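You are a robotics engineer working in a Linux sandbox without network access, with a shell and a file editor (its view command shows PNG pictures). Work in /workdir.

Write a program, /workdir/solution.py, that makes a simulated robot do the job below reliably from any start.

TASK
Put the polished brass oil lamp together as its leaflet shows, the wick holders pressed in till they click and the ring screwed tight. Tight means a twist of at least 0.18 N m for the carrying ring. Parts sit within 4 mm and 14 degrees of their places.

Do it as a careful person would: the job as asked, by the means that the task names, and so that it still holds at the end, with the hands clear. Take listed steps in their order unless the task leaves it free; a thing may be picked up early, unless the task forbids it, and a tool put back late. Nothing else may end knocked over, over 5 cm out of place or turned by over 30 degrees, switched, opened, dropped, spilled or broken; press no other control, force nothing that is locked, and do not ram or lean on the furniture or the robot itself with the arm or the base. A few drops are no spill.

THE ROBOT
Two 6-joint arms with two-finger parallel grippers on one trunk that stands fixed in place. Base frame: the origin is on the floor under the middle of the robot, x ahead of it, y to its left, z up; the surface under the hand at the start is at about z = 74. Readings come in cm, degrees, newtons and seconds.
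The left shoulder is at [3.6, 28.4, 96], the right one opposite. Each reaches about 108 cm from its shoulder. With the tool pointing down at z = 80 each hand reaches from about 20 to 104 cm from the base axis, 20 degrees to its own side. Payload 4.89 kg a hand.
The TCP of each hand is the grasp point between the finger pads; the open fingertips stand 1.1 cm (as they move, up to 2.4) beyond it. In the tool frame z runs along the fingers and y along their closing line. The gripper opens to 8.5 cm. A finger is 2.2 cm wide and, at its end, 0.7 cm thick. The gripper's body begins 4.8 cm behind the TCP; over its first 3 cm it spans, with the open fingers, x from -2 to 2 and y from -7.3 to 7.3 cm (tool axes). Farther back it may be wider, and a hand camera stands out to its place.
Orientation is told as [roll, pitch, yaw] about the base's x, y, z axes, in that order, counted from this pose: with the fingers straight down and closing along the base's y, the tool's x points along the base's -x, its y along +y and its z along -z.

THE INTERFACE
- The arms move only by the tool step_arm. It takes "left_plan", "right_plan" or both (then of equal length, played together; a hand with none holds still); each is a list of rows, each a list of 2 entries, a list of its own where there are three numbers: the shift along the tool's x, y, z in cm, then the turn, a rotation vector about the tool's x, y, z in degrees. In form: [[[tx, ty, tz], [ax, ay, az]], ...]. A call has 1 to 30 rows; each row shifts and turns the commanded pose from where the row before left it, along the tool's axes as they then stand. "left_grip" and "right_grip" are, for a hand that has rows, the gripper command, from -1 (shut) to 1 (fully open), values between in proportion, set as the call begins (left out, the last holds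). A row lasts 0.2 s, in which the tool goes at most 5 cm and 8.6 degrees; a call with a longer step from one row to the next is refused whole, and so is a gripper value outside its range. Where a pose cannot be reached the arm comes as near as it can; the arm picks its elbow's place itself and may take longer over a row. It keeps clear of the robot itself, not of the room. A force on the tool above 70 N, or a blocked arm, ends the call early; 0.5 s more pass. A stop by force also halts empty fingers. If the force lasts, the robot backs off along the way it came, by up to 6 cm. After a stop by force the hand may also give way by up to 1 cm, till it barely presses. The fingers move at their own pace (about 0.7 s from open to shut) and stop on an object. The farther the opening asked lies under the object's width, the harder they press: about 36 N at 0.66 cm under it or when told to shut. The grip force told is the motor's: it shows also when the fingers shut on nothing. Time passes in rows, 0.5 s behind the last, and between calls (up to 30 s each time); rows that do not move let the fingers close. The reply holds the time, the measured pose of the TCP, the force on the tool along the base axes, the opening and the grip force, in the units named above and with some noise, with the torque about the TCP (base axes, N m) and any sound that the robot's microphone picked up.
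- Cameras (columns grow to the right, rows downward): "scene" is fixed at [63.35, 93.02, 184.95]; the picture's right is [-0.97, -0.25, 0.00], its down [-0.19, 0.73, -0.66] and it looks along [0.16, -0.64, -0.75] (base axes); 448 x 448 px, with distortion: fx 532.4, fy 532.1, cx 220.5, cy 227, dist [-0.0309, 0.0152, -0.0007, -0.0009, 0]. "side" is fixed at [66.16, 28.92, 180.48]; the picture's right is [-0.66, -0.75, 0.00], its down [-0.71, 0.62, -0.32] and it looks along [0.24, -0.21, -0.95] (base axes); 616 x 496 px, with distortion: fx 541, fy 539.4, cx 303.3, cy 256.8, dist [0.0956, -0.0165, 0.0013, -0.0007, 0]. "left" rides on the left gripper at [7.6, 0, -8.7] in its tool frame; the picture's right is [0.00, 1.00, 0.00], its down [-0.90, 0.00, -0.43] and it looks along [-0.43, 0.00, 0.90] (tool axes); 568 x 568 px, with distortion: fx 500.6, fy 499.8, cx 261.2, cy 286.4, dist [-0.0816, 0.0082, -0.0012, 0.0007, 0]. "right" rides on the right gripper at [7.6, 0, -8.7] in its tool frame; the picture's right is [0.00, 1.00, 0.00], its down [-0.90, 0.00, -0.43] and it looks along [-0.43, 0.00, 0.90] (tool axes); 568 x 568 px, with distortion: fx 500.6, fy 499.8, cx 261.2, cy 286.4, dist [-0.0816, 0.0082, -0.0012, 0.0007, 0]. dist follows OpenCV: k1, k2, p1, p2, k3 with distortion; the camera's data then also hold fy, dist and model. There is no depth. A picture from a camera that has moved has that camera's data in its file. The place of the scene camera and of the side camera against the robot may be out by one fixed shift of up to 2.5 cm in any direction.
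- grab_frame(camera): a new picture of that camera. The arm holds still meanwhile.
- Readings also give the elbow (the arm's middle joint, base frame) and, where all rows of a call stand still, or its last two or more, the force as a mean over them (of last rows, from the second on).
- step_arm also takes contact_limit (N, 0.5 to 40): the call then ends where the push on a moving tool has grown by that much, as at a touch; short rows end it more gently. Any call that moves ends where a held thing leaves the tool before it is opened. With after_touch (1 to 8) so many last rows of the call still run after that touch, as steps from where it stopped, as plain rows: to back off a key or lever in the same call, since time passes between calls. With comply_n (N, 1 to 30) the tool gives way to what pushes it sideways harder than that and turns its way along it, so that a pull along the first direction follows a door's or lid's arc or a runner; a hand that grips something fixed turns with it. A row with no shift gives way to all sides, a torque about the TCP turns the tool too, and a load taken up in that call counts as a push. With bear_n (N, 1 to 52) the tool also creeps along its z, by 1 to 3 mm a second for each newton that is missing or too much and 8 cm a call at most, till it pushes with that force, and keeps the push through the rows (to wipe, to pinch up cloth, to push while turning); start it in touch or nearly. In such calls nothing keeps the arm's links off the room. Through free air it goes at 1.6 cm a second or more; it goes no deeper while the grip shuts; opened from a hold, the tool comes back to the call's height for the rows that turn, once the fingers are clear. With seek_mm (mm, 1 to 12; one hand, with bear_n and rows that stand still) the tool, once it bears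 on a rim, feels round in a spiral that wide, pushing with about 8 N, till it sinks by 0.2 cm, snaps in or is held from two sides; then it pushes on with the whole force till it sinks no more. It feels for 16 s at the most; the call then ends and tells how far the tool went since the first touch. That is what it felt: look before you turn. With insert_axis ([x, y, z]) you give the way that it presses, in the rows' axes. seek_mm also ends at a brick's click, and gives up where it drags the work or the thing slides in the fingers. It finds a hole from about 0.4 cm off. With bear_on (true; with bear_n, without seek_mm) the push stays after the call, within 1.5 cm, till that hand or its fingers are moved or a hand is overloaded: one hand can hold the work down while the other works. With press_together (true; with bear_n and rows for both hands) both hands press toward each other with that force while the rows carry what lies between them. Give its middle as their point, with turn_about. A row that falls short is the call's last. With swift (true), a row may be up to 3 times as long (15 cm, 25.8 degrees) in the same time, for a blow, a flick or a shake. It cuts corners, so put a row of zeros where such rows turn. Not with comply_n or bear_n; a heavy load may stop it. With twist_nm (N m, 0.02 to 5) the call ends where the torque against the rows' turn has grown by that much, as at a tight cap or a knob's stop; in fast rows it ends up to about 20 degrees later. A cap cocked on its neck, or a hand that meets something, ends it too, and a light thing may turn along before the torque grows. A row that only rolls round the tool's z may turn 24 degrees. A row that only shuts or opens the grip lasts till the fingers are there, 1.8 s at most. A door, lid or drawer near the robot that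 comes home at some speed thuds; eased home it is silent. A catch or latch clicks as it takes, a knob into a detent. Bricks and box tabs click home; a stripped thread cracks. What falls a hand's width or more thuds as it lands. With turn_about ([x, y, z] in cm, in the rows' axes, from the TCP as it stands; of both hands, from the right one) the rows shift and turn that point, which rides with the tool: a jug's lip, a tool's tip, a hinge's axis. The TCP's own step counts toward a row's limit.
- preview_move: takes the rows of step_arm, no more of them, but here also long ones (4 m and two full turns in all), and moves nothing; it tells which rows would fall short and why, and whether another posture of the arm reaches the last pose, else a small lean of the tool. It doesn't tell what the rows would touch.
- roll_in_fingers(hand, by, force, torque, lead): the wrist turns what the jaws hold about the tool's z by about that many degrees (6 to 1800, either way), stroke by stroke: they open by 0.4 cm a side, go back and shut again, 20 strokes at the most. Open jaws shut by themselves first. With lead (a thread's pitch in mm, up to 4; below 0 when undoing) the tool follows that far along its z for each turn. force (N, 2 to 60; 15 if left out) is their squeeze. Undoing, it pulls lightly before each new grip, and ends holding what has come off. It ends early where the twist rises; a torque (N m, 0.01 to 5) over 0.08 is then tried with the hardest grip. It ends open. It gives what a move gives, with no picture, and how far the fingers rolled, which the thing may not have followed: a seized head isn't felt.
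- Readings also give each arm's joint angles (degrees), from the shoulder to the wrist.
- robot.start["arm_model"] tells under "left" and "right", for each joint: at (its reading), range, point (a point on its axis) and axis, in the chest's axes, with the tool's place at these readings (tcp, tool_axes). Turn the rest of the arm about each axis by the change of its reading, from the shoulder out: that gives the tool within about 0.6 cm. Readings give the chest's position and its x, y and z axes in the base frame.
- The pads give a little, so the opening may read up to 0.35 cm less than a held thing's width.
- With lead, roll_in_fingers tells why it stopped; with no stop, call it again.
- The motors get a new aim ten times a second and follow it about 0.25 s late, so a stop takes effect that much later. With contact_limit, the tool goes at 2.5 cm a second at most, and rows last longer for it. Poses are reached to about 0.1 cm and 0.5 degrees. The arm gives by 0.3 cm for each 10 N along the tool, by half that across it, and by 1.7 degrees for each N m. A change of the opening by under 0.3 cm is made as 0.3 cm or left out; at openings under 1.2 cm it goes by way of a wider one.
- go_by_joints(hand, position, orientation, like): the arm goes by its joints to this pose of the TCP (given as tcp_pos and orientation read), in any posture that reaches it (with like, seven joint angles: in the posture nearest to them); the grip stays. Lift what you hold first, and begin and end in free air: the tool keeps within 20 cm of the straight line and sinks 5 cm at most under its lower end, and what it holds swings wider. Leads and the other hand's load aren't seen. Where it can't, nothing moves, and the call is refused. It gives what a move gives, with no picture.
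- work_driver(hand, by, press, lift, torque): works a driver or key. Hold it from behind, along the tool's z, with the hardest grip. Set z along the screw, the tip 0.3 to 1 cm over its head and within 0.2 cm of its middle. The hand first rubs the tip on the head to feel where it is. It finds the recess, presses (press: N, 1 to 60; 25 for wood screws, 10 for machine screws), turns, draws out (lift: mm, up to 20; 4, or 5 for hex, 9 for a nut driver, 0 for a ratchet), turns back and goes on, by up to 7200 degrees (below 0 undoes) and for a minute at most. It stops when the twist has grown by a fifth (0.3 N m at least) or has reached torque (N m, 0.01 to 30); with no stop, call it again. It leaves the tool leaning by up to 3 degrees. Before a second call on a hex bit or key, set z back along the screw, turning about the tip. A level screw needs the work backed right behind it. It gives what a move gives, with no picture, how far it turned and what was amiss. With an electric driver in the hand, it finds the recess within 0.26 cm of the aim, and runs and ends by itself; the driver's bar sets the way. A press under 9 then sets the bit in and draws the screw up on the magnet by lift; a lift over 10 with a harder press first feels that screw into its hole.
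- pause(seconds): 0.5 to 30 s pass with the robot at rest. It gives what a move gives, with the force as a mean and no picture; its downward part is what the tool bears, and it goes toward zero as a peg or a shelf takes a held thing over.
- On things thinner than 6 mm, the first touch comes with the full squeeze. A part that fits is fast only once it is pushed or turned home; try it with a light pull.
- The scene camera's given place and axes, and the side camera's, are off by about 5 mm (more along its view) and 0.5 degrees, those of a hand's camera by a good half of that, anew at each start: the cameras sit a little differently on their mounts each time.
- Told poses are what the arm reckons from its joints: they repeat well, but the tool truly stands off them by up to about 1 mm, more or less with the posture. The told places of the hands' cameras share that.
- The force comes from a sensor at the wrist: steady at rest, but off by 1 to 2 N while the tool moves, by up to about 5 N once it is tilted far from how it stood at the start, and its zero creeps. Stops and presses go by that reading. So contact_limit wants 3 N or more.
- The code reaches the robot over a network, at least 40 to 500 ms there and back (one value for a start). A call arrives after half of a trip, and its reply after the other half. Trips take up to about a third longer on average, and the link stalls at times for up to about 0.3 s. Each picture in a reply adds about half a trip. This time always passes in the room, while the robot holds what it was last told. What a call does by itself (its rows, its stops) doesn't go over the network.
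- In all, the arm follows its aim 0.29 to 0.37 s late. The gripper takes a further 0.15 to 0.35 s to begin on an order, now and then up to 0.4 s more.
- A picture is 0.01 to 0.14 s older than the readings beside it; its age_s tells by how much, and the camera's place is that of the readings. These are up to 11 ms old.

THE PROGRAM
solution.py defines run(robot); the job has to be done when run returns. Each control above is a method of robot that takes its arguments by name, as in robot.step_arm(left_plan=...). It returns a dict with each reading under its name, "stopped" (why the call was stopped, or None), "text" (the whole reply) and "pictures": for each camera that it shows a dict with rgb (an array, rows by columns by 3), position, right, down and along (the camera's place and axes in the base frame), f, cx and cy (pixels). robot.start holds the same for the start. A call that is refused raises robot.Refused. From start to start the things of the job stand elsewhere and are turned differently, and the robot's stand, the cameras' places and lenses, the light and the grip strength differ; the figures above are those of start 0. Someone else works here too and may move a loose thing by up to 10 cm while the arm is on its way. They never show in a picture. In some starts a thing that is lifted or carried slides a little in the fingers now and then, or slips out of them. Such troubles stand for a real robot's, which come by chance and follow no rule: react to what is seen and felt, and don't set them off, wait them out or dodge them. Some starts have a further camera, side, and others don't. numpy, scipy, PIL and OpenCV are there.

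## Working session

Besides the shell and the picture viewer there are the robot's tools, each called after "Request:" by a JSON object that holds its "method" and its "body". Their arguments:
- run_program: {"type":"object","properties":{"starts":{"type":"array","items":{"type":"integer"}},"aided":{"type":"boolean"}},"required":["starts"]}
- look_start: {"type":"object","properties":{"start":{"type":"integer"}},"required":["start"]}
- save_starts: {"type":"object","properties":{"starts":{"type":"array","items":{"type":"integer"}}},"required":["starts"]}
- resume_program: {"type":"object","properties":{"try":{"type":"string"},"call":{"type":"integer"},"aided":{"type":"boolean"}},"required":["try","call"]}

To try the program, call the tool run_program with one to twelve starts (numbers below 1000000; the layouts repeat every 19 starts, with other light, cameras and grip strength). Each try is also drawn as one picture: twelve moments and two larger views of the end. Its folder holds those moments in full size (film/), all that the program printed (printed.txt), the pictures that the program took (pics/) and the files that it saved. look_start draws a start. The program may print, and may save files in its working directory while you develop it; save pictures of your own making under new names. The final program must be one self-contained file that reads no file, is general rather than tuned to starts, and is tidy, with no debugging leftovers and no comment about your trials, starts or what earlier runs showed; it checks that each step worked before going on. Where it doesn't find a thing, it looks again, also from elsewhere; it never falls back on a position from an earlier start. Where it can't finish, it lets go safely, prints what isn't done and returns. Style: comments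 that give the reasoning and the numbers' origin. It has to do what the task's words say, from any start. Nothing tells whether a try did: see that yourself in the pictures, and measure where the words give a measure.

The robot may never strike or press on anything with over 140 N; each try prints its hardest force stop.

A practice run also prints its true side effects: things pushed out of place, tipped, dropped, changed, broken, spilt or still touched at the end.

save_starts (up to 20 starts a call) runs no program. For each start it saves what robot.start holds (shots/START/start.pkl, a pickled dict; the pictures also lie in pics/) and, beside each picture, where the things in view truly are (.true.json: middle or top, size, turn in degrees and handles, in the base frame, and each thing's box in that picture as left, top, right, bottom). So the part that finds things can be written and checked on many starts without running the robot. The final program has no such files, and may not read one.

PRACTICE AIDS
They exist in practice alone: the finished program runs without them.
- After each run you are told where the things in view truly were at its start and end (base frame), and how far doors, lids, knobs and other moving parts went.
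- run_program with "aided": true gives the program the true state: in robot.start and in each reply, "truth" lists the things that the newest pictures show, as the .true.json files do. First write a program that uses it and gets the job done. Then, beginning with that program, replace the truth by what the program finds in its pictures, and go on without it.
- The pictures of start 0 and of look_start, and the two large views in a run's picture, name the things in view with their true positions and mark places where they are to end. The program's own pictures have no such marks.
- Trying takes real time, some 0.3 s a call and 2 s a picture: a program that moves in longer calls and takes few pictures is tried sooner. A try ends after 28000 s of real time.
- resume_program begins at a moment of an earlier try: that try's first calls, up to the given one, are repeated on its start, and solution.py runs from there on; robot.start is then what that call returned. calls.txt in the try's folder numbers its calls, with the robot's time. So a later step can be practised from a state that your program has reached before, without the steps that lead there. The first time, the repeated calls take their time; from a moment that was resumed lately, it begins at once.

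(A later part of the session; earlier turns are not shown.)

```bash
cd /workdir/dev; cat m9_job.py
```

```text
# ------------------------------------------------------------------ the job

TIGHT = 0.3         # N m: well over the 0.18 asked, for the scatter of the reading


ORDER = (*STACK, WICK, SHADE)


def sockets(font):
    return [Place(font, pose((x, y, SOCKET_TOP - PEG)), 0, PEG) for x in (-SOCKET, SOCKET) for y in (-SOCKET, SOCKET)]


class Job(Bench):
    """Takes the parts and fits them to the lamp."""

    def places_for(self, kind):
        """Where the next part of this kind may go."""
        if kind in STACK:
            spin = 0 if kind is RING else kind.spin
            return [Place(self.lamp[0], pose((0, 0, SEAT[kind])), spin, ROD_TIP - SEAT[kind], kind is RING)]
        places = sockets(self.all(FONT)[0]) if kind is WICK else [
            Place(self.all(BRACKET)[0], pose((x, 0, SLOT_TOP - TAB), turn(Z, 90)), 180, TAB) for x in (-SLOT, SLOT)]
        free = [p for p in places if all(norm(t.T[:3, 3] - p.pose()[:3, 3]) > 1.5 for t in self.lamp)]
        # The far sockets come first: a hand reaches them over the near ones.
        return [max(free, key=lambda p: p.pose()[0, 3])] if kind is WICK else free

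    def shadowed(self):
        """A part that the lamp will have put out of reach when its turn comes, with a carry to a
        better spot; or None."""
        built = {kind: Thing(kind, self.lamp[0].T @ pose((0, 0, SEAT[kind]))) for kind in STACK}
        for thing in self.loose():
            earlier = [kind for kind in STACK if ORDER.index(kind) < ORDER.index(thing.kind)]
            room = self.room([thing] + [t for t in self.things if t.kind in earlier],
                             [apply(built[kind].T, kind.mesh.skin) for kind in earlier])
            if earlier and not thing.place and not is_handy(thing.kind, thing.T, room):
                goals = sockets(built[FONT]) if thing.kind is WICK else self.places_for(thing.kind)
                plan = detour(thing, goals, self.room([thing]), (), 1)
                if plan:
                    return thing, plan
        return None

    def make_ready(self):
        """Moves such parts out while only the foot stands in the way."""
        for _ in range(5):
            move = self.shadowed()
            if not move:
                break
            self.carry(*move)

    def choose(self, kind, goals, failed):
        """The part of this kind that has the shortest route to a goal, and its first carry."""
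        self.search([kind] if not any(t.kind is kind for t in self.loose()) else [])
        rooms = {thing: self.room([thing]) for thing in self.loose() if thing.kind is kind}
        if not rooms:
            raise Lost(f'the {kind.name} is nowhere to be seen')
        direct = [(thing, best_transfer(kind, thing.T, goals, room, failed)) for thing, room in rooms.items()]
        best = min((pair for pair in direct if pair[1]), key=lambda pair: pair[1].cost, default=None)
        # Over a cost of 4 the arm is near its limits, and it pays to put the part down on the way.
        for count in () if best and best[1].cost < 4 else (1,) if best else (1, 2):
            for thing, room in rooms.items():
                plan = detour(thing, goals, room, failed, count)
                if plan and (not best or plan.cost < best[1].cost + 0.5):
                    return thing, plan
        if best:
            return best
        raise Lost(f'no hand can get the {kind.name} to its place')

    def mount(self, kind):
        """Gets one part of this kind onto the lamp, with new tries after any trouble."""
        goals, failed = self.places_for(kind), []
        for _ in range(12):
            thing, plan = self.choose(kind, goals, failed)
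            if not self.carry(thing, plan):
                failed.append(plan)
                # Ring and wick holders aren't fast by having slid into their places.
                if kind in (RING, WICK):
                    continue
            if thing.place in goals:
                self.lamp.append(thing)
                return
        raise Lost(f'the {kind.name} would not go on')

    def carry(self, thing, plan):
        """Takes a part and puts it in its next place. Tells whether that went as planned."""
        origin = thing.place or Place(None, thing.T, 360)
        try:
            self.take(thing, plan)
            self.put(thing, plan)
            return True
        except Trouble as trouble:
            print(f'{thing.kind.name}: {trouble}')
            self.recover(thing, plan, origin)
            return False

    def recover(self, thing, plan, origin):
        """Ends a failed carry: a part that is still held goes back, a dropped one is sought."""
        hand = plan.hand
        if thing.hand and self.holds(plan):
            try:
                self.put(thing, Transfer(0, hand, plan.grip, thing.T, plan.opening, origin, 0))
            except Trouble:
                if thing.hand and self.holds(plan):
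                    self.set_down(thing, plan)
        if thing.hand:
            over_place = norm((self.arms.tool(hand) @ thing.T - plan.place.pose())[:2, 3]) < 1.0
            self.lose(thing)
            self.arms.grip(hand, plan.opening)
            self.arms.rise(hand, 3)
            if over_place and plan.place.host:
                # It may have slid down into its place.
                thing.T, thing.hand = plan.place.pose(plan.angle), None
                self.things.append(thing)
                if self.is_seated(thing, hand):
                    thing.place = plan.place
                else:
                    self.lose(thing)
        self.search([thing.kind])

    def set_down(self, thing, plan):
        """The last resort: lowers the part until something bears it, and lets go."""
        arms, hand = self.arms, plan.hand
        tool = arms.tool(hand)
        arms.follow(hand, [shifted(tool, (self.table - tool[2, 3]) * Z)], step=0.5, contact_limit=5)
        self.let_go(thing, plan, RISE)
        self.lose(thing)

    # -------------------------------------------------------------- taking

    def holds(self, plan):
        # Closed on nothing, the opening reads 0; a part that slid may be held where it is slimmer.
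        return self.arms.opening(plan.hand) > min(0.35 * plan.grip.width, 0.5)

    def in_hand_play(self, thing, grip, shift=0.12, swing=2.5, rest=1.0):
        """The pads fix a part along their closing line; it can slide between them and swing about that line."""
        across = unit(np.cross(Y, thing.T[:3, 2]) + 1e-3 * X)
        frame = pose(apply(thing.T, grip.point), np.c_[across, Y, np.cross(across, Y)])
        spin = 0 if not thing.kind.spin else 2.0 if thing.kind in (BRACKET, FONT) else 0.7
        return Play([thing], frame, (shift, 0.04 * rest, shift), (0.7 * rest, swing, spin * rest))

    def find_in_hand(self, thing, grip, views):
        """Allows for a slide in the fingers. Tells whether there was one."""
        before, share = thing.T, support(views, thing, self.things)[0]
        gain = sweep(views, self.things, self.in_hand_play(thing, grip, 1.2, 30, 0))
        if gain > 0.05:
            fit(views, self.things, [self.in_hand_play(thing, grip)], (5, 3, 2))
            print('  swept', round(gain, 2), (thing.T - before)[:3, 3], rotvec(thing.T[:3, :3] @ before[:3, :3].T), share, support(views, thing, self.things))
            if support(views, thing, self.things)[0] > share + 0.1:
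                return True
        thing.T = before
        return False

    def take(self, thing, plan):
        """Looks at the part from close by, grips it and lifts it."""
        arms, hand, grip = self.arms, plan.hand, plan.grip
        self.move(hand, shifted(thing.T @ inverse(plan.held), RISE * Z), plan.opening, RISE)
        view, before = self.look(hand), thing.middle
        fit([view], self.things, [sliding([thing], 0.3, 3 if thing.kind.spin or thing.T[2, 2] < 0.9 else 0)], (10, 5, 3, 2))
        share, count = support([view], thing, self.things)
        print('  seen', thing.kind.name, thing.middle - before, round(share, 2), count)
        if share < 0.65 or norm(thing.middle - before) > 0.7:
            self.lose(thing)
            raise Trouble('it is not where it was')
        if self.notice(view):
            raise Trouble('something was moved near it')
        tool = thing.T @ inverse(plan.held)
        stopped = arms.follow(hand, [shifted(tool, (RISE - 1) * Z), shifted(tool, 0.8 * Z)], step=1.5, contact_limit=6)
        if not stopped:
            arms.settle(hand, shifted(tool, 0.8 * Z), 0.08)
            arms.follow(hand, [tool], step=0.2, contact_limit=5)
        print('  down', stopped, (arms.tool(hand) - tool)[:3, 3])
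        reached = norm((arms.tool(hand) - tool)[:3, 3]) < 0.25
        allowed = 0.55 * grip.width if grip.rough or grip.width < 0.7 else 0.4
        if not reached or abs(arms.grip(hand, 0) - grip.width) > allowed:
            arms.grip(hand, plan.opening)
            arms.rise(hand, RISE)
            if not thing.place:
                self.lose(thing)
            raise Trouble('the fingers missed it' if reached else 'the fingers met something')
        held = inverse(arms.tool(hand)) @ thing.T
        thing.T, thing.hand, thing.place = shifted(held, -apply(held, grip.point)[1] * Y), hand, None
        arms.rise(hand, RISE, 1.2)
        view, before = self.look(hand), thing.T
        fit([view], self.things, [self.in_hand_play(thing, grip)], (6, 3, 2))
        self.find_in_hand(thing, grip, [view])
        change = inverse(before) @ thing.T
        print('  held', arms.opening(hand), apply(change, grip.point) - grip.point, rotvec(change[:3, :3]), support([view], thing, self.things))

    # -------------------------------------------------------------- putting

    def seat(self, thing, plan, height=0.0):
        """The tool's pose with the held part so high over its place."""
        return shifted(plan.place.pose(plan.angle), height * Z) @ inverse(thing.T)

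    def host_plays(self, place):
        if place.host in self.lamp:
            # The foot is loose; bracket and font can also turn a little on the square rod.
            return [Play(self.lamp, self.lamp[0].T, (0.15, 0.15, 0.04), (0.1, 0.1, 1.5))] + [
                sliding([part], 0.03, 2) for part in self.lamp[1:] if part is place.host]
        return [Play([place.host], pose(place.pose()[:3, 3]), (0.15, 0.15, 0.04), (0, 0, 0.2))] if place.host else []

    def line_up(self, thing, plan, height):
        """Brings the held part over its place, at this height over its seat, by both hands' cameras."""
        arms, hand, place = self.arms, plan.hand, plan.place
        for _ in range(4):
            before = self.seat(thing, plan, height)
            if norm((arms.tool(hand) - before)[:3, 3]) > 1.5:
                self.move(hand, shifted(before, 1.0 * Z), down=height + 1)
            arms.go(hand, [before], step=0.5)
            side = place.host and self.watch(place.pose()[:3, 3] + place.depth * Z, hand, height)
            views = [self.look(hand)] + ([side] if side else [])
            if not self.holds(plan):
                raise Trouble('it slipped out of the fingers')
            plays = [self.in_hand_play(thing, plan.grip)] + [wobble(view, 0.15) for view in views[1:]]
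            fit(views, self.things, plays + self.host_plays(place), (8, 4, 2, 2))
            slid = self.find_in_hand(thing, plan.grip, views)
            goal = self.seat(thing, plan, height)
            print('  lined', (goal - before)[:3, 3], rotvec(goal[:3, :3] @ before[:3, :3].T), [p.used.round(1) for p in plays],
                  [np.round(support([v], t, self.things), 2) for v in views for t in (thing, place.host) if t])
            if self.room().spare(hand, self.seat(thing, plan), plan.grip.width) < -0.3:
                raise Trouble('it slid too far in the fingers')
            if not slid and norm((goal - before)[:3, 3]) < 0.3:
                return
        raise Trouble('it would not line up')

    def lower(self, thing, plan, nudge):
        """Lowers the lined-up part until it meets something. Tells how far over its seat it then is."""
        arms, hand, depth = self.arms, plan.hand, plan.place.depth
        seat = shifted(self.seat(thing, plan), nudge)
        arms.settle(hand, shifted(seat, (depth + 0.6) * Z))
        self.unloaded = arms.force(hand)
        print('  settled', (arms.tool(hand) - seat)[:3, 3], self.unloaded)
        # Slowly onto the rod's tip and over its taper (2 cm), faster along it, slowly onto the seat.
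        for left, step in ([(depth - 2.6, 0.15), (0.7, 0.5)] if depth > 3.5 else []) + [(-0.4, 0.1)]:
            if arms.follow(hand, [shifted(seat, left * Z)], step=step, contact_limit=5):
                break
        print('  lowered', (arms.tool(hand) - seat)[:3, 3], arms.force(hand))
        if not self.holds(plan):
            raise Trouble('it slipped out of the fingers')
        return (arms.tool(hand) - seat)[2, 3]

    def put(self, thing, plan):
        """Takes the held part to its place, works it in and lets go."""
        arms, hand, place, kind = self.arms, plan.hand, plan.place, thing.kind
        height, angle = place.depth + 0.6, plan.angle
        # The ring's thread begins 0.55 over its seat; on the rod's tip it would stop at 0.8.
        near_enough = 1.0 if not place.host else 0.7 if place.screwed else 0.45
        # After two tries by sight, feel around: square holes by turning, the others by 0.15 cm steps.
        for n in range(8):
            if n < 2:
                self.line_up(thing, plan, height)
            square = kind in (BRACKET, FONT)
            plan.angle = angle + square * (0, 0, 5, -5, 10, -10, 15, -15)[n]
            if self.lower(thing, plan, turn(Z, 60 * n) @ X * 0.15 * (n > 1 and not square)) < near_enough:
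                break
            arms.go(hand, [self.seat(thing, plan, height)], step=0.7)
        else:
            raise Trouble('it would not go in')
        if place.host and kind is WICK:
            self.press(thing, plan)
        if place.screwed:
            self.screw(thing, plan)
        self.let_go(thing, plan, max(place.depth + 1.5, 3))
        if not place.screwed:
            thing.T = place.pose(plan.angle)
        thing.place = place if place.host else None
        if place.host:
            self.is_seated(thing, hand)

    def let_go(self, thing, plan, rise):
        arms, hand = self.arms, plan.hand
        thing.T, thing.hand = arms.tool(hand) @ thing.T, None
        arms.grip(hand, plan.opening)
        arms.rise(hand, rise, 2)

    def is_seated(self, thing, hand):
        """Whether the pictures show the part where it is thought to be."""
        before = thing.T
        views = [self.look(hand)]
        lamp = Play(self.lamp + [thing], self.lamp[0].T, (0.15, 0.15, 0.04), (0.1, 0.1, 1.0))
        fit(views, self.things, [lamp], (6, 3))
        before = thing.T
        fit(views, self.things, [Play([thing], thing.T, (0.04, 0.04, 0.2), (1, 1, 2 * bool(thing.kind.spin)))], (6, 3, 2))
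        share, count = support(views, thing, self.things)
        off, thing.T = thing.T - before, before
        print('  seated', lamp.used.round(1), off[:3, 3], round(share, 2), count)
        return share > 0.5 and norm(off[:3, 3]) < 0.35

    def ease(self, hand):
        """Takes the load off the tool, so that it won't jump when the fingers open."""
        for _ in range(4):
            load = self.arms.force(hand) - self.unloaded
            if norm(load) > 3:
                self.arms.relieve(hand, 0.9 * load)

    def press(self, thing, plan):
        """Pushes a wick holder straight down until it clicks. The push grows by 4 N a step and is
        kept free of side loads, which would shift the loose foot; the pads slip at about 30 N."""
        arms, hand = self.arms, plan.hand
        arms.heard = ''
        for _ in range(14):
            load = arms.force(hand) - self.unloaded
            print('  press', (arms.tool(hand) - self.seat(thing, plan))[:3, 3], load, arms.heard)
            if arms.heard or load[2] > 30:
                break
            arms.relieve(hand, vec(0.7 * load[0], 0.7 * load[1], -4))
        self.ease(hand)
        print('  eased', (arms.tool(hand) - self.seat(thing, plan))[:3, 3], arms.force(hand) - self.unloaded)
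        if not arms.heard:
            arms.rise(hand, PEG + 0.8, 0.3)
            raise Trouble('it did not click')

    def screw(self, thing, plan):
        """Screws the ring down in half turns, after each of which the fingers find it as before."""
        arms, hand = self.arms, plan.hand
        self.move(OTHER[hand], PARK[OTHER[hand]])
        level = self.seat(thing, plan)[2, 3]
        zero = 0
        for stroke in range(20):
            height = arms.tool(hand)[2, 3] - level
            way = arms.joints(hand)[5] + 100
            count = int(np.ceil(way / (18 if height > 0.25 else 9)))
            stopped = count > 0 and arms.rows(hand, [[[0, 0, 0], [0, 0, way / count]]] * count, twist_nm=0.1, bear_n=3)
            load = arms.force(hand) - self.unloaded
            print('  turn', stroke, stopped and stopped[:60], round(arms.tool(hand)[2, 3] - level, 2), load, arms.reply[hand + '_moment'], arms.joints(hand)[5])
            if stopped:
                break
            arms.grip(hand, plan.grip.width + 1.2)
            # A side load shows that the tool's axis lies off the rod's, by half of what the arm gave.
            drift = (0.01 * load * (1, 1, 0) * (norm(load[:2]) > 2.5)) @ arms.tool(hand)[:3, :3]
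            arms.rows(hand, [[drift.tolist(), [0, 0, 0]]] + [[[0, 0, 0], [0, 0, -22.5]]] * 8)
            zero = arms.reply[hand + '_moment'][2]
            arms.grip(hand, 0)
        for _ in range(25):
            twist = arms.twist(hand)
            print('  twist', round(twist, 3), zero, arms.joints(hand)[5], round(arms.tool(hand)[2, 3] - level, 2), arms.heard)
            if twist > TIGHT:
                break
            arms.rows(hand, [[[0, 0, 0], [0, 0, 1.5]]] * 2)


def run(robot):
    job = Job(robot)
    steps = [*STACK, WICK, WICK, WICK, WICK, SHADE, SHADE]
    try:
        job.survey()
        job.make_ready()
        while steps:
            job.mount(steps[0])
            steps.pop(0)
    except (Trouble, Lost) as trouble:
        print(f'Stopped: {trouble}. Not on the lamp: {", ".join(kind.name for kind in steps)}.')
    for hand in HANDS:
        job.move(hand, PARK[hand])
```

```bash
cd /workdir/dev; cat m0_head.py m1_mesh.py m2_parts.py
```

```text
"""Put the brass oil lamp together as its leaflet shows.

Leaflet: 1 foot, 2 baluster, 3 drip pan, 4 shade bracket, 5 oil font, 6 font lid,
7 carrying ring (screwed on), 8 four wick holders (pressed in), 9 two shades.

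The parts are found with the hand cameras by fitting the outlines of small mesh models.
Each grasp is chosen by trying hands, headings and leans against a model of the arm and
of what stands on the table. Units: cm, degrees, newtons; base frame unless said otherwise.
"""
import functools
import itertools

import cv2
import numpy as np
from scipy import ndimage
from scipy.spatial import cKDTree
from scipy.spatial.transform import Rotation

X, Y, Z = np.eye(3)
HANDS = ('left', 'right')


# ------------------------------------------------------------------ poses (4 x 4 matrices)

def vec(*values):
    return np.array(values, float)


def norm(v):
    return np.linalg.norm(v, axis=-1)


def unit(v):
    return np.asarray(v, float) / np.maximum(norm(v), 1e-12)[..., None]


def wrap(angle, period=360.0):
    return (angle + period / 2) % period - period / 2


def heading_of(v):
    return np.degrees(np.arctan2(v[1], v[0]))


def angle_between(a, b):
    return np.degrees(np.arccos(np.clip(unit(a) @ unit(b), -1, 1)))


def turn(axis, degrees=1.0):
    """Rotation matrix for the rotation vector axis * degrees."""
    return cv2.Rodrigues(np.radians(np.asarray(axis, float) * degrees))[0]


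def rotvec(R):
    return Rotation.from_matrix(R).as_rotvec(degrees=True)


def pose(p=(0, 0, 0), R=np.eye(3)):
    T = np.eye(4)
    T[:3, :3], T[:3, 3] = R, p
    return T


def inverse(T):
    return pose(-T[:3, :3].T @ T[:3, 3], T[:3, :3].T)


def apply(T, points):
    return np.asarray(points, float) @ T[:3, :3].T + T[:3, 3]


def shifted(T, by):
    return pose(T[:3, 3] + by, T[:3, :3])


def turned(T, R, about):
    return pose(about + R @ (T[:3, 3] - about), R @ T[:3, :3])


def blend(A, B, share):
    """The pose that lies this share of the way from A to B."""
    return pose(A[:3, 3] + share * (B[:3, 3] - A[:3, 3]),
                A[:3, :3] @ turn(rotvec(A[:3, :3].T @ B[:3, :3]), share))


# ------------------------------------------------------------------ meshes

NOTHING, BRASS, HOLE, COTTON, OIL, BLACK, WOOD = range(7)


class Mesh:
    """Triangles with a material each, from pieces (corners, triangles, material)."""

    def __init__(self, *pieces):
        first = np.cumsum([0] + [len(p[0]) for p in pieces])
        self.corners = np.vstack([p[0] for p in pieces])
        self.faces = np.vstack([np.asarray(p[1]) + n for p, n in zip(pieces, first)])
        self.material = np.concatenate([np.full(len(p[1]), p[2]) for p in pieces])
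        sides = {}
        for n, (a, b, c) in enumerate(self.faces.tolist()):
            for ends in ((a, b), (b, c), (c, a)):
                sides.setdefault((min(ends), max(ends)), []).append(n)
        self.edges = np.array(list(sides))
        self.edge_faces = np.array([(f[0], f[-1]) for f in sides.values()])
        low, high = self.corners.min(0), self.corners.max(0)
        self.middle = (low + high) / 2
        self.radius = norm(self.corners - self.middle).max()
        self._skin = None

    @property
    def skin(self):
        """Points over the surface, one to each 0.35 cm cell, for clearance checks."""
        if self._skin is None:
            tri = self.corners[self.faces]
            area = norm(np.cross(tri[:, 1] - tri[:, 0], tri[:, 2] - tri[:, 0])) / 2
            tri = np.repeat(tri, np.ceil(area * 40).astype(int), 0)
            weights = np.random.default_rng(0).dirichlet((1, 1, 1), len(tri))
            points = np.vstack([self.corners, np.einsum('nk,nkd->nd', weights, tri)])
            self._skin = points[np.unique(np.floor(points / 0.35), axis=0, return_index=True)[1]]
        return self._skin


def loft(rings, material, closed=False):
    """A skin over rings of equally many points (counter-clockwise, from the bottom up)."""
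    rings = np.asarray(rings, float)
    m, n = rings.shape[:2]
    faces = []
    for i in range(m if closed else m - 1):
        for j in range(n):
            a, b = i * n + j, i * n + (j + 1) % n
            c, d = (i + 1) % m * n + (j + 1) % n, (i + 1) % m * n + j
            faces += [(a, b, c), (a, c, d)]
    corners = rings.reshape(-1, 3)
    if not closed:
        corners = np.vstack([corners, rings[0].mean(0), rings[-1].mean(0)])
        for j in range(n):
            faces += [(m * n, (j + 1) % n, j), (m * n + 1, (m - 1) * n + j, (m - 1) * n + (j + 1) % n)]
    return corners, faces, material


def circle(r, z, x=0.0, y=0.0, n=24):
    a = np.arange(n) * 2 * np.pi / n
    return np.c_[x + r * np.cos(a), y + r * np.sin(a), np.full(n, z)]


def rectangle(hx, hy, z, x=0.0, y=0.0):
    return np.array([(x + i * hx, y + j * hy, z) for i, j in ((1, 1), (-1, 1), (-1, -1), (1, -1))])


def lathe(profile, x=0.0, y=0.0, material=BRASS, n=24):
    return loft([circle(r, z, x, y, n) for r, z in profile], material)


def box(hx, hy, z0, z1, x=0.0, y=0.0, material=BRASS):
    return loft([rectangle(hx, hy, z0, x, y), rectangle(hx, hy, z1, x, y)], material)


def patch(outline, material):
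    """A one-sided flat spot, such as the dark mouth of a hole."""
    return np.asarray(outline), [(0, i, i + 1) for i in range(1, len(outline) - 1)], material


def placed(piece, T):
    return apply(T, piece[0]), piece[1], piece[2]


def bar(a, b, r):
    along = unit(np.subtract(b, a))
    side = unit(np.cross(along, Z if abs(along[2]) < 0.9 else X))
    return placed(lathe([(r, 0), (r, norm(np.subtract(b, a)))], n=12),
                  pose(a, np.c_[side, np.cross(along, side), along]))


def hoop(radius, r, z):
    """A torus in the x-z plane."""
    return loft([apply(pose((0, 0, z), turn(Y, a)) @ pose((radius, 0, 0)), circle(r, 0, n=10)[::-1])
                 for a in np.arange(0, 360, 18.0)], BRASS, closed=True)


# ------------------------------------------------------------------ the parts
# Sizes were measured from close pictures. Each part's own z runs up its axis as it sits on
# the lamp, from its underside.

class Grip:
    """Where the pads meet a part: the point, the width there, the closing lines (None: any line
    across the axis) and the level (own z) that the pads must stay above. In a rough grip the
    part may turn, so it only serves to move it to a better spot on the table."""

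    def __init__(self, point, width, lines=None, floor=0.1, cost=0.0, rough=False):
        self.point, self.width, self.lines, self.floor = vec(*point), width, lines, floor
        self.cost, self.rough = cost, rough


def slanted(*angles):
    """Closing lines that lie aslant on a lying part, whose own x is level."""
    return [turn(Y, sign * angle) @ X for angle in angles for sign in (1, -1)]


class Kind:
    """A sort of thing. spin is the turn about its axis that changes nothing (0: any turn);
    leans are the tilts of that axis at which it can rest on the table."""

    def __init__(self, name, pieces, spin, grips=(), leans=(0,)):
        self.name, self.pieces, self.mesh, self.spin, self.grips = name, pieces, Mesh(*pieces), spin, grips
        self.rests = [self.resting(lean) for lean in leans]

    def resting(self, lean):
        """Its pose with its middle over the origin and its lowest point at z = 0."""
        R = turn(X, lean)
        middle = R @ self.mesh.middle
        return pose((-middle[0], -middle[1], -(self.mesh.corners @ R[2]).min()), R)


def lug(x, y):
    """The steel plate and screw by which block and rack are fixed to the table."""
    return [box(0.9, 0.9, 0, 0.2, x, y, NOTHING), box(0.35, 0.35, 0.2, 0.45, x, y, NOTHING)]


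ROD_TIP = 19.0                       # top of the rod over the table
SOCKET, SOCKET_TOP = 4.0, 3.4        # the font's sockets lie at (+-4, +-4), their mouths this high
PEG = 0.8                            # length of a wick holder's peg
SLOT, SLOT_TOP = 7.6, 1.4            # the bracket's slots lie this far out, their mouths this high
TAB = 1.35                           # length of a shade's tab, up to its collar
BLOCK_HOLES, BLOCK_TOP = (-6, -2, 2, 6), 1.5
RACK_SLOTS, RACK_TOP = (-2.8, 2.8), 1.65

FOOT = Kind('lamp foot', [
    lathe([(6.68, 0), (6.68, 0.33), (4.5, 1.38), (1.6, 2.3), (1.47, 2.31), (1.47, 2.65)], n=56),
    loft([rectangle(0.4, 0.4, 2), rectangle(0.4, 0.4, 17.2), rectangle(0.22, 0.22, 18.0)], BRASS),
    lathe([(0.25, 17.8), (0.25, ROD_TIP - 0.1), (0.2, ROD_TIP - 0.04)], n=12)], 90)
BALUSTER = Kind('baluster', [
    lathe([(1.47, 0), (1.47, 0.43), (1.0, 0.85), (1.53, 1.5), (1.72, 2.15), (1.45, 3.06), (1.03, 4.0),
           (1.39, 4.2), (1.39, 4.6)]),
    patch(circle(0.62, 4.61), HOLE), patch(circle(0.62, -0.01)[::-1], HOLE)],
    0, [Grip((0, 0, 2.15), 3.45)], (0, 83, 97))
PAN = Kind('drip pan', [
    lathe([(5.26, 0), (6.15, 0.58), (6.15, 0.86), (5.0, 0.3)], n=56),
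    lathe([(1.15, 0), (1.15, 1.8)]), patch(circle(0.62, 1.81), HOLE)],
    0, [Grip((0, 0, 1.45), 2.3, floor=0.55)])
BRACKET = Kind('shade bracket', [
    lathe([(1.2, 0), (1.2, 1.4)]), box(7.2, 0.28, 0.04, 0.96), patch(rectangle(0.45, 0.45, 1.41), HOLE),
    *[piece for x in (-SLOT, SLOT) for piece in (
        box(0.64, 0.94, 0, SLOT_TOP - 0.03, x), patch(rectangle(0.26, 0.55, SLOT_TOP - 0.02, x), HOLE))]],
    180, [Grip((0, 0, 0.95), 2.4, [Y], floor=0.15)])
FONT = Kind('oil font', [
    lathe([(1.85, 0), (2.3, 0.8), (2.81, 1.58), (2.88, 2.4), (2.51, 3.6)], n=32),
    patch(circle(2.19, 3.61, n=32), OIL), patch(circle(0.9, 3.62), BRASS), patch(rectangle(0.44, 0.44, 3.63), HOLE),
    *[placed(piece, pose(R=turn(Z, angle))) for angle in (45, 135, 225, 315) for piece in (
        lathe([(0.45, 1.8), (0.89, 2.6), (0.94, SOCKET_TOP)], SOCKET * 2 ** 0.5, n=20),
        patch(circle(0.34, SOCKET_TOP + 0.01, SOCKET * 2 ** 0.5, n=16), HOLE),
        bar((2.4, 0, 1.55), (4.8, 0, 1.37), 0.48), bar((4.7, 0, 1.32), (5.66, 0, 1.78), 0.48))]],
    90, [Grip((0, 0, 2.1), 5.8, [X, Y], floor=0.5)])
LID = Kind('font lid', [
    lathe([(2.42, 0), (2.42, 0.7), (0.93, 1.78), (1.33, 2.39), (1.41, 3.03), (1.0, 3.8), (1.08, 3.91),
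           (1.08, 4.2)], n=32),
    patch(circle(0.62, 4.21), HOLE), patch(circle(0.62, -0.01)[::-1], HOLE)],
    0, [Grip((0, 0, 2.85), 2.8, floor=1.5)], (0, 114))
RING = Kind('carrying ring', [
    lathe([(1.28, 0), (1.28, 0.97), (0.75, 1.07), (0.65, 1.5)]), hoop(1.7, 0.33, 3.33)],
    180, [Grip((0, 0, 3.33), 4.0, [X], floor=0.3), Grip((0, 0, 0.55), 2.55, [X], floor=-2, cost=1.5),
          Grip((0, 0, 3.33), 4.0, slanted(20, 35), floor=-2, cost=1.5, rough=True)], (104, 0))
WICK = Kind('wick holder', [
    lathe([(0.22, 0), (0.27, 0.07), (0.27, PEG)], n=12), lathe([(0.72, PEG - 0.02), (0.72, 1.85), (0.36, 2.16)], n=20),
    lathe([(0.25, 2.16), (0.28, 2.78), (0.11, 3.1)], material=COTTON, n=12)],
    0, [Grip((0, 0, 1.55), 1.5, floor=PEG + 0.24), Grip((0, 0, 1.3), 1.5, floor=-2, cost=0.3),
        Grip((0, 0, 1.35), 1.8, slanted(20), floor=-2, cost=1.5, rough=True),
        Grip((0, 0, 1.45), 2.4, slanted(40), floor=-2, cost=2.5, rough=True),
        Grip((0, 0, 1.55), 3.1, [Z] + slanted(75), floor=-2, cost=3.5, rough=True)], (90,))
SHIELD = ((0.84, 2.18), (2.46, 4.03), (2.49, 7.28), (1.36, 7.09))       # half of a shade's outline
SHADE = Kind('lamp shade', [
    *[loft([[(x, y, z) for x, z in outline[::-1]] for y in (-0.1, 0.1)], BRASS) for outline in (
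        [*SHIELD, *[(-x, z) for x, z in SHIELD[::-1]]], [(1.36, 7.09), (0, 8.67), (-1.36, 7.09)])],
    box(0.74, 0.36, TAB, 2.29), box(0.48, 0.18, 0, TAB)],
    180, [Grip((0, 0, 7.2), 0.2, [Y], floor=5.0), Grip((0, 0, 6.2), 4.96, [X], floor=3.0, cost=1.0)], (90,))
BLOCK = Kind('wooden block', [
    box(8, 1.6, 0, BLOCK_TOP, material=WOOD), *[patch(circle(0.38, BLOCK_TOP + 0.01, x), HOLE) for x in BLOCK_HOLES],
    *[piece for x in (-8.85, 8.85) for piece in lug(x, 0)]], 180)
RACK = Kind('shade rack', [
    box(1.8, 4.5, 0, RACK_TOP, material=WOOD), *[piece for y in (-5.35, 5.35) for piece in lug(0, y)]], 180)
IN_RACK = [pose((0, y, 0.3)) for y in RACK_SLOTS]
FULL_RACK = Kind('rack with the shades', RACK.pieces + [placed(p, T) for T in IN_RACK for p in SHADE.pieces], 180)

STACK = (BALUSTER, PAN, BRACKET, FONT, LID, RING)           # the leaflet's order, steps 2 to 7
SEAT = dict(zip(STACK, 2.6 + np.cumsum([0, 4.6, 1.8, 1.4, 3.6, 4.2])))     # collar plus the parts' heights
```

```bash
cd /workdir/dev; cat m3_vision.py
```

```text
# ------------------------------------------------------------------ pictures and outline fitting

class Thing:
    """A part and its pose: in the base frame, or in the tool's axes while a hand holds it.
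    Without a kind it is the small correction of a camera's pose."""

    def __init__(self, kind=None, T=np.eye(4)):
        self.kind, self.T, self.hand = kind, T, None
        self.place = None                      # the hole or slot that it stands in, if any

    def at(self, tools):
        return tools[self.hand] @ self.T if self.hand else self.T

    @property
    def middle(self):
        return apply(self.T, self.kind.mesh.middle)


class View:
    """One picture of a hand camera, with the hands' poses and openings at that moment."""

    def __init__(self, picture, hand, mount, tools, openings):
        self.f = vec(picture['f'], picture.get('fy', picture['f']))
        self.centre = vec(picture['cx'], picture['cy'])
        self.dist = np.array(picture.get('dist', np.zeros(5)), float)
        u, _, vt = np.linalg.svd(np.c_[picture['right'], picture['down'], picture['along']])
        self.told = pose(picture['position'], u @ vt)
        # The mount's error holds for all pictures of this camera, the arm's for this one only.
        self.hand, self.mount, self.error, self.tools = hand, mount, Thing(), tools
        self.grippers = [(gripper_mesh(round(openings[h], 1), h == hand), tools[h]) for h in HANDS]
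        self.size = vec(*picture['rgb'].shape[1::-1])
        r, g, b = np.moveaxis(cv2.GaussianBlur(picture['rgb'].astype(np.float32), (0, 0), 0.7), 2, 0)
        # The channels are linear in the colours, so a blurred edge keeps its place.
        self.yellow, self.light, self.gold = (r + g) / 2 - 1.2 * b, (r + 2 * g + b) / 4, 0.7 * g - 1.1 * b
        # Yellow over light reads about 0.8 on brass, 0.4 on wood, below 0 on the table and on paper.
        self.warm = self.yellow > 0.2 * self.light + 2

    @property
    def T(self):
        return self.told @ self.mount.T @ self.error.T

    def pixels(self, local):
        """Pixels of points given in the camera's own axes."""
        x, y = (local[..., :2] / np.maximum(local[..., 2:], 0.5)).T
        k1, k2, p1, p2, k3 = self.dist
        r2 = np.minimum(x * x + y * y, 2.0)
        k = 1 + r2 * (k1 + r2 * (k2 + r2 * k3))
        return np.array([x * k + 2 * p1 * x * y + p2 * (r2 + 2 * x * x),
                         y * k + p1 * (r2 + 2 * y * y) + 2 * p2 * x * y]).T * self.f + self.centre

    def project(self, points):
        return self.pixels(apply(inverse(self.T), points))

    def rays(self, uv):
        """The rays (x, y, 1) through these pixels, in the camera's own axes."""
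        flat = cv2.undistortPoints(((np.reshape(uv, (-1, 1, 2)) - self.centre) / self.f), np.eye(3), self.dist)[:, 0]
        return np.c_[flat, np.ones(len(flat))]

    def on_level(self, uv, z):
        """Where the rays through these pixels meet the level z."""
        rays = self.rays(uv) @ self.T[:3, :3].T
        return self.T[:3, 3] + rays * ((z - self.T[2, 3]) / np.minimum(rays[:, 2], -1e-3))[:, None]

    def inside(self, uv, border=2):
        return np.all((uv >= border) & (uv <= self.size - 1 - border), axis=-1)

    def stage(self, thing, others=()):
        """The thing as body 0, with whatever may hide it or lie behind it; None if it is out of view."""
        bodies = [(t.kind.mesh, t.at(self.tools)) for t in [thing] + [t for t in others if t is not thing]]
        bodies += self.grippers
        middles = apply(inverse(self.T), [apply(T, mesh.middle) for mesh, T in bodies])
        spread = np.degrees(np.arcsin(np.minimum(vec(*[mesh.radius for mesh, _ in bodies]) / norm(middles), 1)))
        if angle_between(middles[0], Z) > spread[0] + 40:
            return None
        near = angle_between(middles, middles[0]) < spread + spread[0] + 2
        return Stage(self, [body for body, keep in zip(bodies, near) if keep])


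def sample(image, uv):
    return ndimage.map_coordinates(image, [uv[..., 1], uv[..., 0]], order=1, mode='nearest')


class Stage:
    """Meshes (mesh, pose) as one camera sees them: tells what lies in front along a ray."""

    def __init__(self, view, bodies):
        self.view, self.bodies = view, bodies
        self.local, self.front = [], []
        tris, material, owner = [], [], []
        for n, (mesh, T) in enumerate(bodies):
            local = apply(inverse(view.T) @ T, mesh.corners)
            tri = local[mesh.faces]
            front = np.einsum('ij,ij->i', np.cross(tri[:, 1] - tri[:, 0], tri[:, 2] - tri[:, 0]), tri[:, 0]) < 0
            keep = front & (tri[:, :, 2].min(1) > 1.0)
            self.local.append(local)
            self.front.append(front)
            tris.append(tri[keep])
            material.append(mesh.material[keep])
            owner.append(np.full(keep.sum(), n))
        tris = np.concatenate(tris)
        self.flat, self.nearness = tris[:, :, :2] / tris[:, :, 2:], 1 / tris[:, :, 2]
        self.low, self.high = self.flat.min(1), self.flat.max(1)
        # A last entry stands for the empty background.
        self.material = np.append(np.concatenate(material), NOTHING)
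        self.owner = np.append(np.concatenate(owner), -1)

    def hit(self, xy):
        """Material, body and depth of the nearest face along the rays (x, y, 1)."""
        face, depth = np.full(len(xy), -1), np.full(len(xy), np.inf)
        if len(xy):
            some = np.flatnonzero(np.all((self.high >= xy.min(0)) & (self.low <= xy.max(0)), 1))
            low, high, x, y = self.low[some], self.high[some], xy[:, :1], xy[:, 1:]
            ray, tri = np.nonzero((x >= low[:, 0]) & (x <= high[:, 0]) & (y >= low[:, 1]) & (y <= high[:, 1]))
            tri = some[tri]
            d = self.flat[tri] - xy[ray, None]
            a, b = np.roll(d, -1, 1), np.roll(d, -2, 1)
            w = a[..., 1] * b[..., 0] - a[..., 0] * b[..., 1]
            inside = (w >= 0).all(1) & (w.sum(1) > 1e-14)
            ray, tri, w = ray[inside], tri[inside], w[inside]
            z = w.sum(1) / (w * self.nearness[tri]).sum(1)
            order = np.argsort(-z)
            face[ray[order]], depth[ray[order]] = tri[order], z[order]
        return self.material[face], self.owner[face], depth

    def outline(self, n, spacing=3.0):
        """Points (own axes) on body n where two materials meet in the picture, with the
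        picture's normal there and the materials behind and ahead of it."""
        mesh, local, front, view = self.bodies[n][0], self.local[n], self.front[n], self.view
        f0, f1 = mesh.edge_faces.T
        ends = mesh.edges[(front[f0] != front[f1]) | ((f0 == f1) & front[f0])]
        ends = ends[local[ends, 2].min(1) > 1.0]
        flat = local[ends, :2] / local[ends, 2:]
        length = np.minimum(norm(flat[:, 1] - flat[:, 0]) * view.f[0], 2000)
        total = np.cumsum(length)
        marks = np.arange(spacing / 2, total[-1] if len(total) else 0, spacing)
        edge = np.searchsorted(total, marks)
        share = ((total[edge] - marks) / length[edge])[:, None]
        a, b = ends[edge].T
        own = mesh.corners[a] * share + mesh.corners[b] * (1 - share)
        point = local[a] * share + local[b] * (1 - share)
        normal = unit(flat[edge, 1] - flat[edge, 0])[:, ::-1] * (1, -1)
        keep = view.inside(view.pixels(point), 4)
        own, point, normal = own[keep], point[keep], normal[keep]
        xy, step = point[:, :2] / point[:, 2:], normal * 1.2 / view.f[0]
        (m0, _, z0), (m1, _, z1) = self.hit(xy - step), self.hit(xy + step)
        # Seen if nothing lies well in front of it on either side.
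        keep = (m0 != m1) & (np.minimum(z0, z1) > point[:, 2] - 1.0)
        owners = self.hit(np.vstack([xy - step, xy + step]))[1].reshape(2, -1)
        keep &= np.where(z0 < z1, owners[0], owners[1]) == n
        return own[keep], normal[keep], m0[keep], m1[keep]


# What each material reads, roughly, in the yellow, the light and the gold channel.
READINGS = vec((-10, 70, 10, -20, 0, -5, 45), (85, 85, 20, 170, 60, 30, 105), (-25, 35, 5, -65, -10, -10, -10))


def expected_edges(stage):
    """The points (own axes) of body 0's outline that should show well, with their normals in the
    picture, the channel that shows them best and the sign of its step along the normal."""
    own, normal, m0, m1 = stage.outline(0)

    def beside(material):
        return (m0 == material) | (m1 == material)

    channel = np.select([beside(HOLE), beside(BRASS) & beside(WOOD), beside(BRASS) | beside(WOOD)], [1, 2, 0], 1)
    step = READINGS[channel, m1] - READINGS[channel, m0]
    return [a[np.abs(step) >= 40] for a in (own, normal, channel, np.sign(step))]


def match_edges(stage, reach):
    """Looks along the normals of body 0's outline, reach pixels each way, for the edges that
    belong there. Gives the points (own axes), the normals, the pixels found and which were found."""
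    view = stage.view
    own, normal, channel, sign = expected_edges(stage)
    uv = view.project(apply(stage.bodies[0][1], own))
    offsets = np.arange(-reach - 1.5, reach + 1.6, 0.5)
    line = uv[:, None] + normal[:, None] * offsets[:, None]
    profile = np.choose(channel[:, None], [sample(image, line) for image in (view.yellow, view.light, view.gold)])
    rise, offsets = (profile[:, 4:] - profile[:, :-4]) * sign[:, None], offsets[2:-2]
    peak = np.zeros(rise.shape, bool)
    peak[:, 1:-1] = (rise[:, 1:-1] >= rise[:, :-2]) & (rise[:, 1:-1] > rise[:, 2:]) & (rise[:, 1:-1] > 8)
    # Highlights on the brass make strong inner edges, so nearness counts beside strength.
    merit = peak * np.minimum(rise, 30) * np.exp(-0.5 * (offsets / (reach + 0.5)) ** 2)
    best, rows = np.clip(merit.argmax(1), 1, len(offsets) - 2), np.arange(len(uv))
    a, b, c = rise[rows, best - 1], rise[rows, best], rise[rows, best + 1]
    offset = offsets[best] + np.clip(0.25 * (a - c) / np.minimum(a - 2 * b + c, -1e-6), -0.5, 0.5)
    return own, normal, uv + normal * offset[:, None], merit.max(1) > 0


def support(views, thing, others):
    """The share of the thing's visible outline that lies on an edge, and how many points it has."""
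    found = [np.zeros(0, bool)]
    for view in views:
        stage = view.stage(thing, others)
        if stage:
            # 0.07 cm is what the models may be off by.
            away = norm(apply(stage.bodies[0][1], thing.kind.mesh.middle) - view.T[:3, 3])
            found.append(match_edges(stage, max(1.5, round(0.14 * view.f[0] / away) / 2))[3])
    found = np.concatenate(found)
    return found.sum() / max(len(found), 1), len(found)


class Play:
    """How far some things may be off together: spreads along (cm) and about (degrees) a frame's axes."""

    def __init__(self, things, frame, shift, swing):
        self.things, self.frame, self.used = things, frame, np.zeros(6)
        self.spread = np.r_[np.broadcast_to(shift, 3), np.radians(np.broadcast_to(swing, 3))]

    def slopes(self, frame, points, gradient):
        gradient = gradient @ frame[:3, :3]
        return np.c_[gradient, np.cross(apply(inverse(frame), points), gradient)] * self.spread

    def frame_in(self, view):
        hand = self.things[0].hand
        return view.tools[hand] @ self.frame if hand else self.frame

    def move(self, by):
        self.used += by
        by = by * self.spread
        moved = self.frame @ pose(by[:3], turn(np.degrees(by[3:])))
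        for thing in self.things:
            thing.T = moved @ inverse(self.frame) @ thing.T
        self.frame = moved


def sliding(things, shift, swing):
    """The play of things that stay on their level and keep their lean."""
    return Play(things, pose(things[0].middle), (shift, shift, 0), (0, 0, swing))


def wobble(view, shift=0.05):
    """The play of one picture's camera: the arm truly stands up to 0.1 cm off its told pose."""
    return Play([view.error], np.eye(4), shift, shift / 2)


def fit(views, others, plays, reaches):
    """Moves things and cameras within their plays until the outlines lie on the pictures' edges.
    Each round looks so many pixels far for the edges."""
    things = list(dict.fromkeys(t for play in plays for t in play.things if t.kind))
    for reach in reaches:
        slopes, misses = [np.zeros((0, 6 * len(plays)))], [np.zeros(0)]
        for view in views:
            for thing in things:
                stage = view.stage(thing, others)
                if not stage:
                    continue
                own, normal, uv, found = match_edges(stage, reach)
                if found.sum() < max(6, 0.3 * len(found)):
                    continue
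                own, normal, uv = own[found], normal[found], uv[found]
                points = apply(stage.bodies[0][1], own)
                local = apply(inverse(view.T), points)
                gradient = np.c_[normal, -(normal * local[:, :2]).sum(1) / local[:, 2]] * view.f[0] / local[:, 2:]
                gradient = gradient @ view.T[:3, :3].T
                rows = np.zeros((len(own), len(plays), 6))
                for n, play in enumerate(plays):
                    if thing in play.things:
                        rows[:, n] = play.slopes(play.frame_in(view), points, gradient)
                    elif view.mount in play.things or view.error in play.things:
                        rows[:, n] = -play.slopes(view.T, points, gradient)
                slopes.append(rows.reshape(len(own), -1))
                misses.append(((view.pixels(local) - uv) * normal).sum(1))
        slopes, misses = np.vstack(slopes), np.concatenate(misses)
        used = np.concatenate([play.used for play in plays])
        step = np.zeros(len(used))
        for _ in range(6):
            # Stray edges count little. Neighbouring points err alike, hence the low weight of each.
            weight = 0.2 / (1 + ((misses + slopes @ step) / (reach / 3)) ** 2)
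            step = np.linalg.solve(slopes.T @ (slopes * weight[:, None]) + np.eye(len(used)),
                                   -slopes.T @ (weight * misses) - used)
        for play, by in zip(plays, step.reshape(-1, 6)):
            play.move(by)


def sweep(views, others, play, count=21):
    """Moves the things to where, on a grid over their whole play, their outline meets the most
    edges. It finds what lies too far off for a fit. Tells by how much that place is better."""
    axes = [np.linspace(-1, 1, count) if spread else [0] for spread in play.spread]
    grid = np.stack(np.meshgrid(*axes), -1).reshape(-1, 6)
    moves = grid * play.spread
    turns = Rotation.from_rotvec(moves[:, 3:]).as_matrix().transpose(0, 2, 1).astype(np.float32)
    score, total = np.zeros(len(grid)), 1
    for view in views:
        images, frame = np.array([view.yellow, view.light, view.gold]), play.frame_in(view)
        for stage in filter(None, (view.stage(thing, others) for thing in play.things)):
            edges = expected_edges(stage)
            own, normal, channel, sign = (a[::1 + len(a) * len(play.things) // 150] for a in edges)
            uv = view.project(apply(frame, apply(inverse(frame) @ stage.bodies[0][1], own) @ turns + moves[:, None, :3]))
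            ends = [np.clip(uv + side * normal, 0, view.size - 1).round().astype(int) for side in (-2.5, 2.5)]
            behind, ahead = (images[channel, end[..., 1], end[..., 0]] for end in ends)
            score += np.clip((ahead - behind) * sign / 30, -0.3, 1).sum(1)
            total += len(own)
    score = score / total - 0.02 * norm(grid)
    play.move(grid[score.argmax()])
    return score.max() - score[len(grid) // 2]
```

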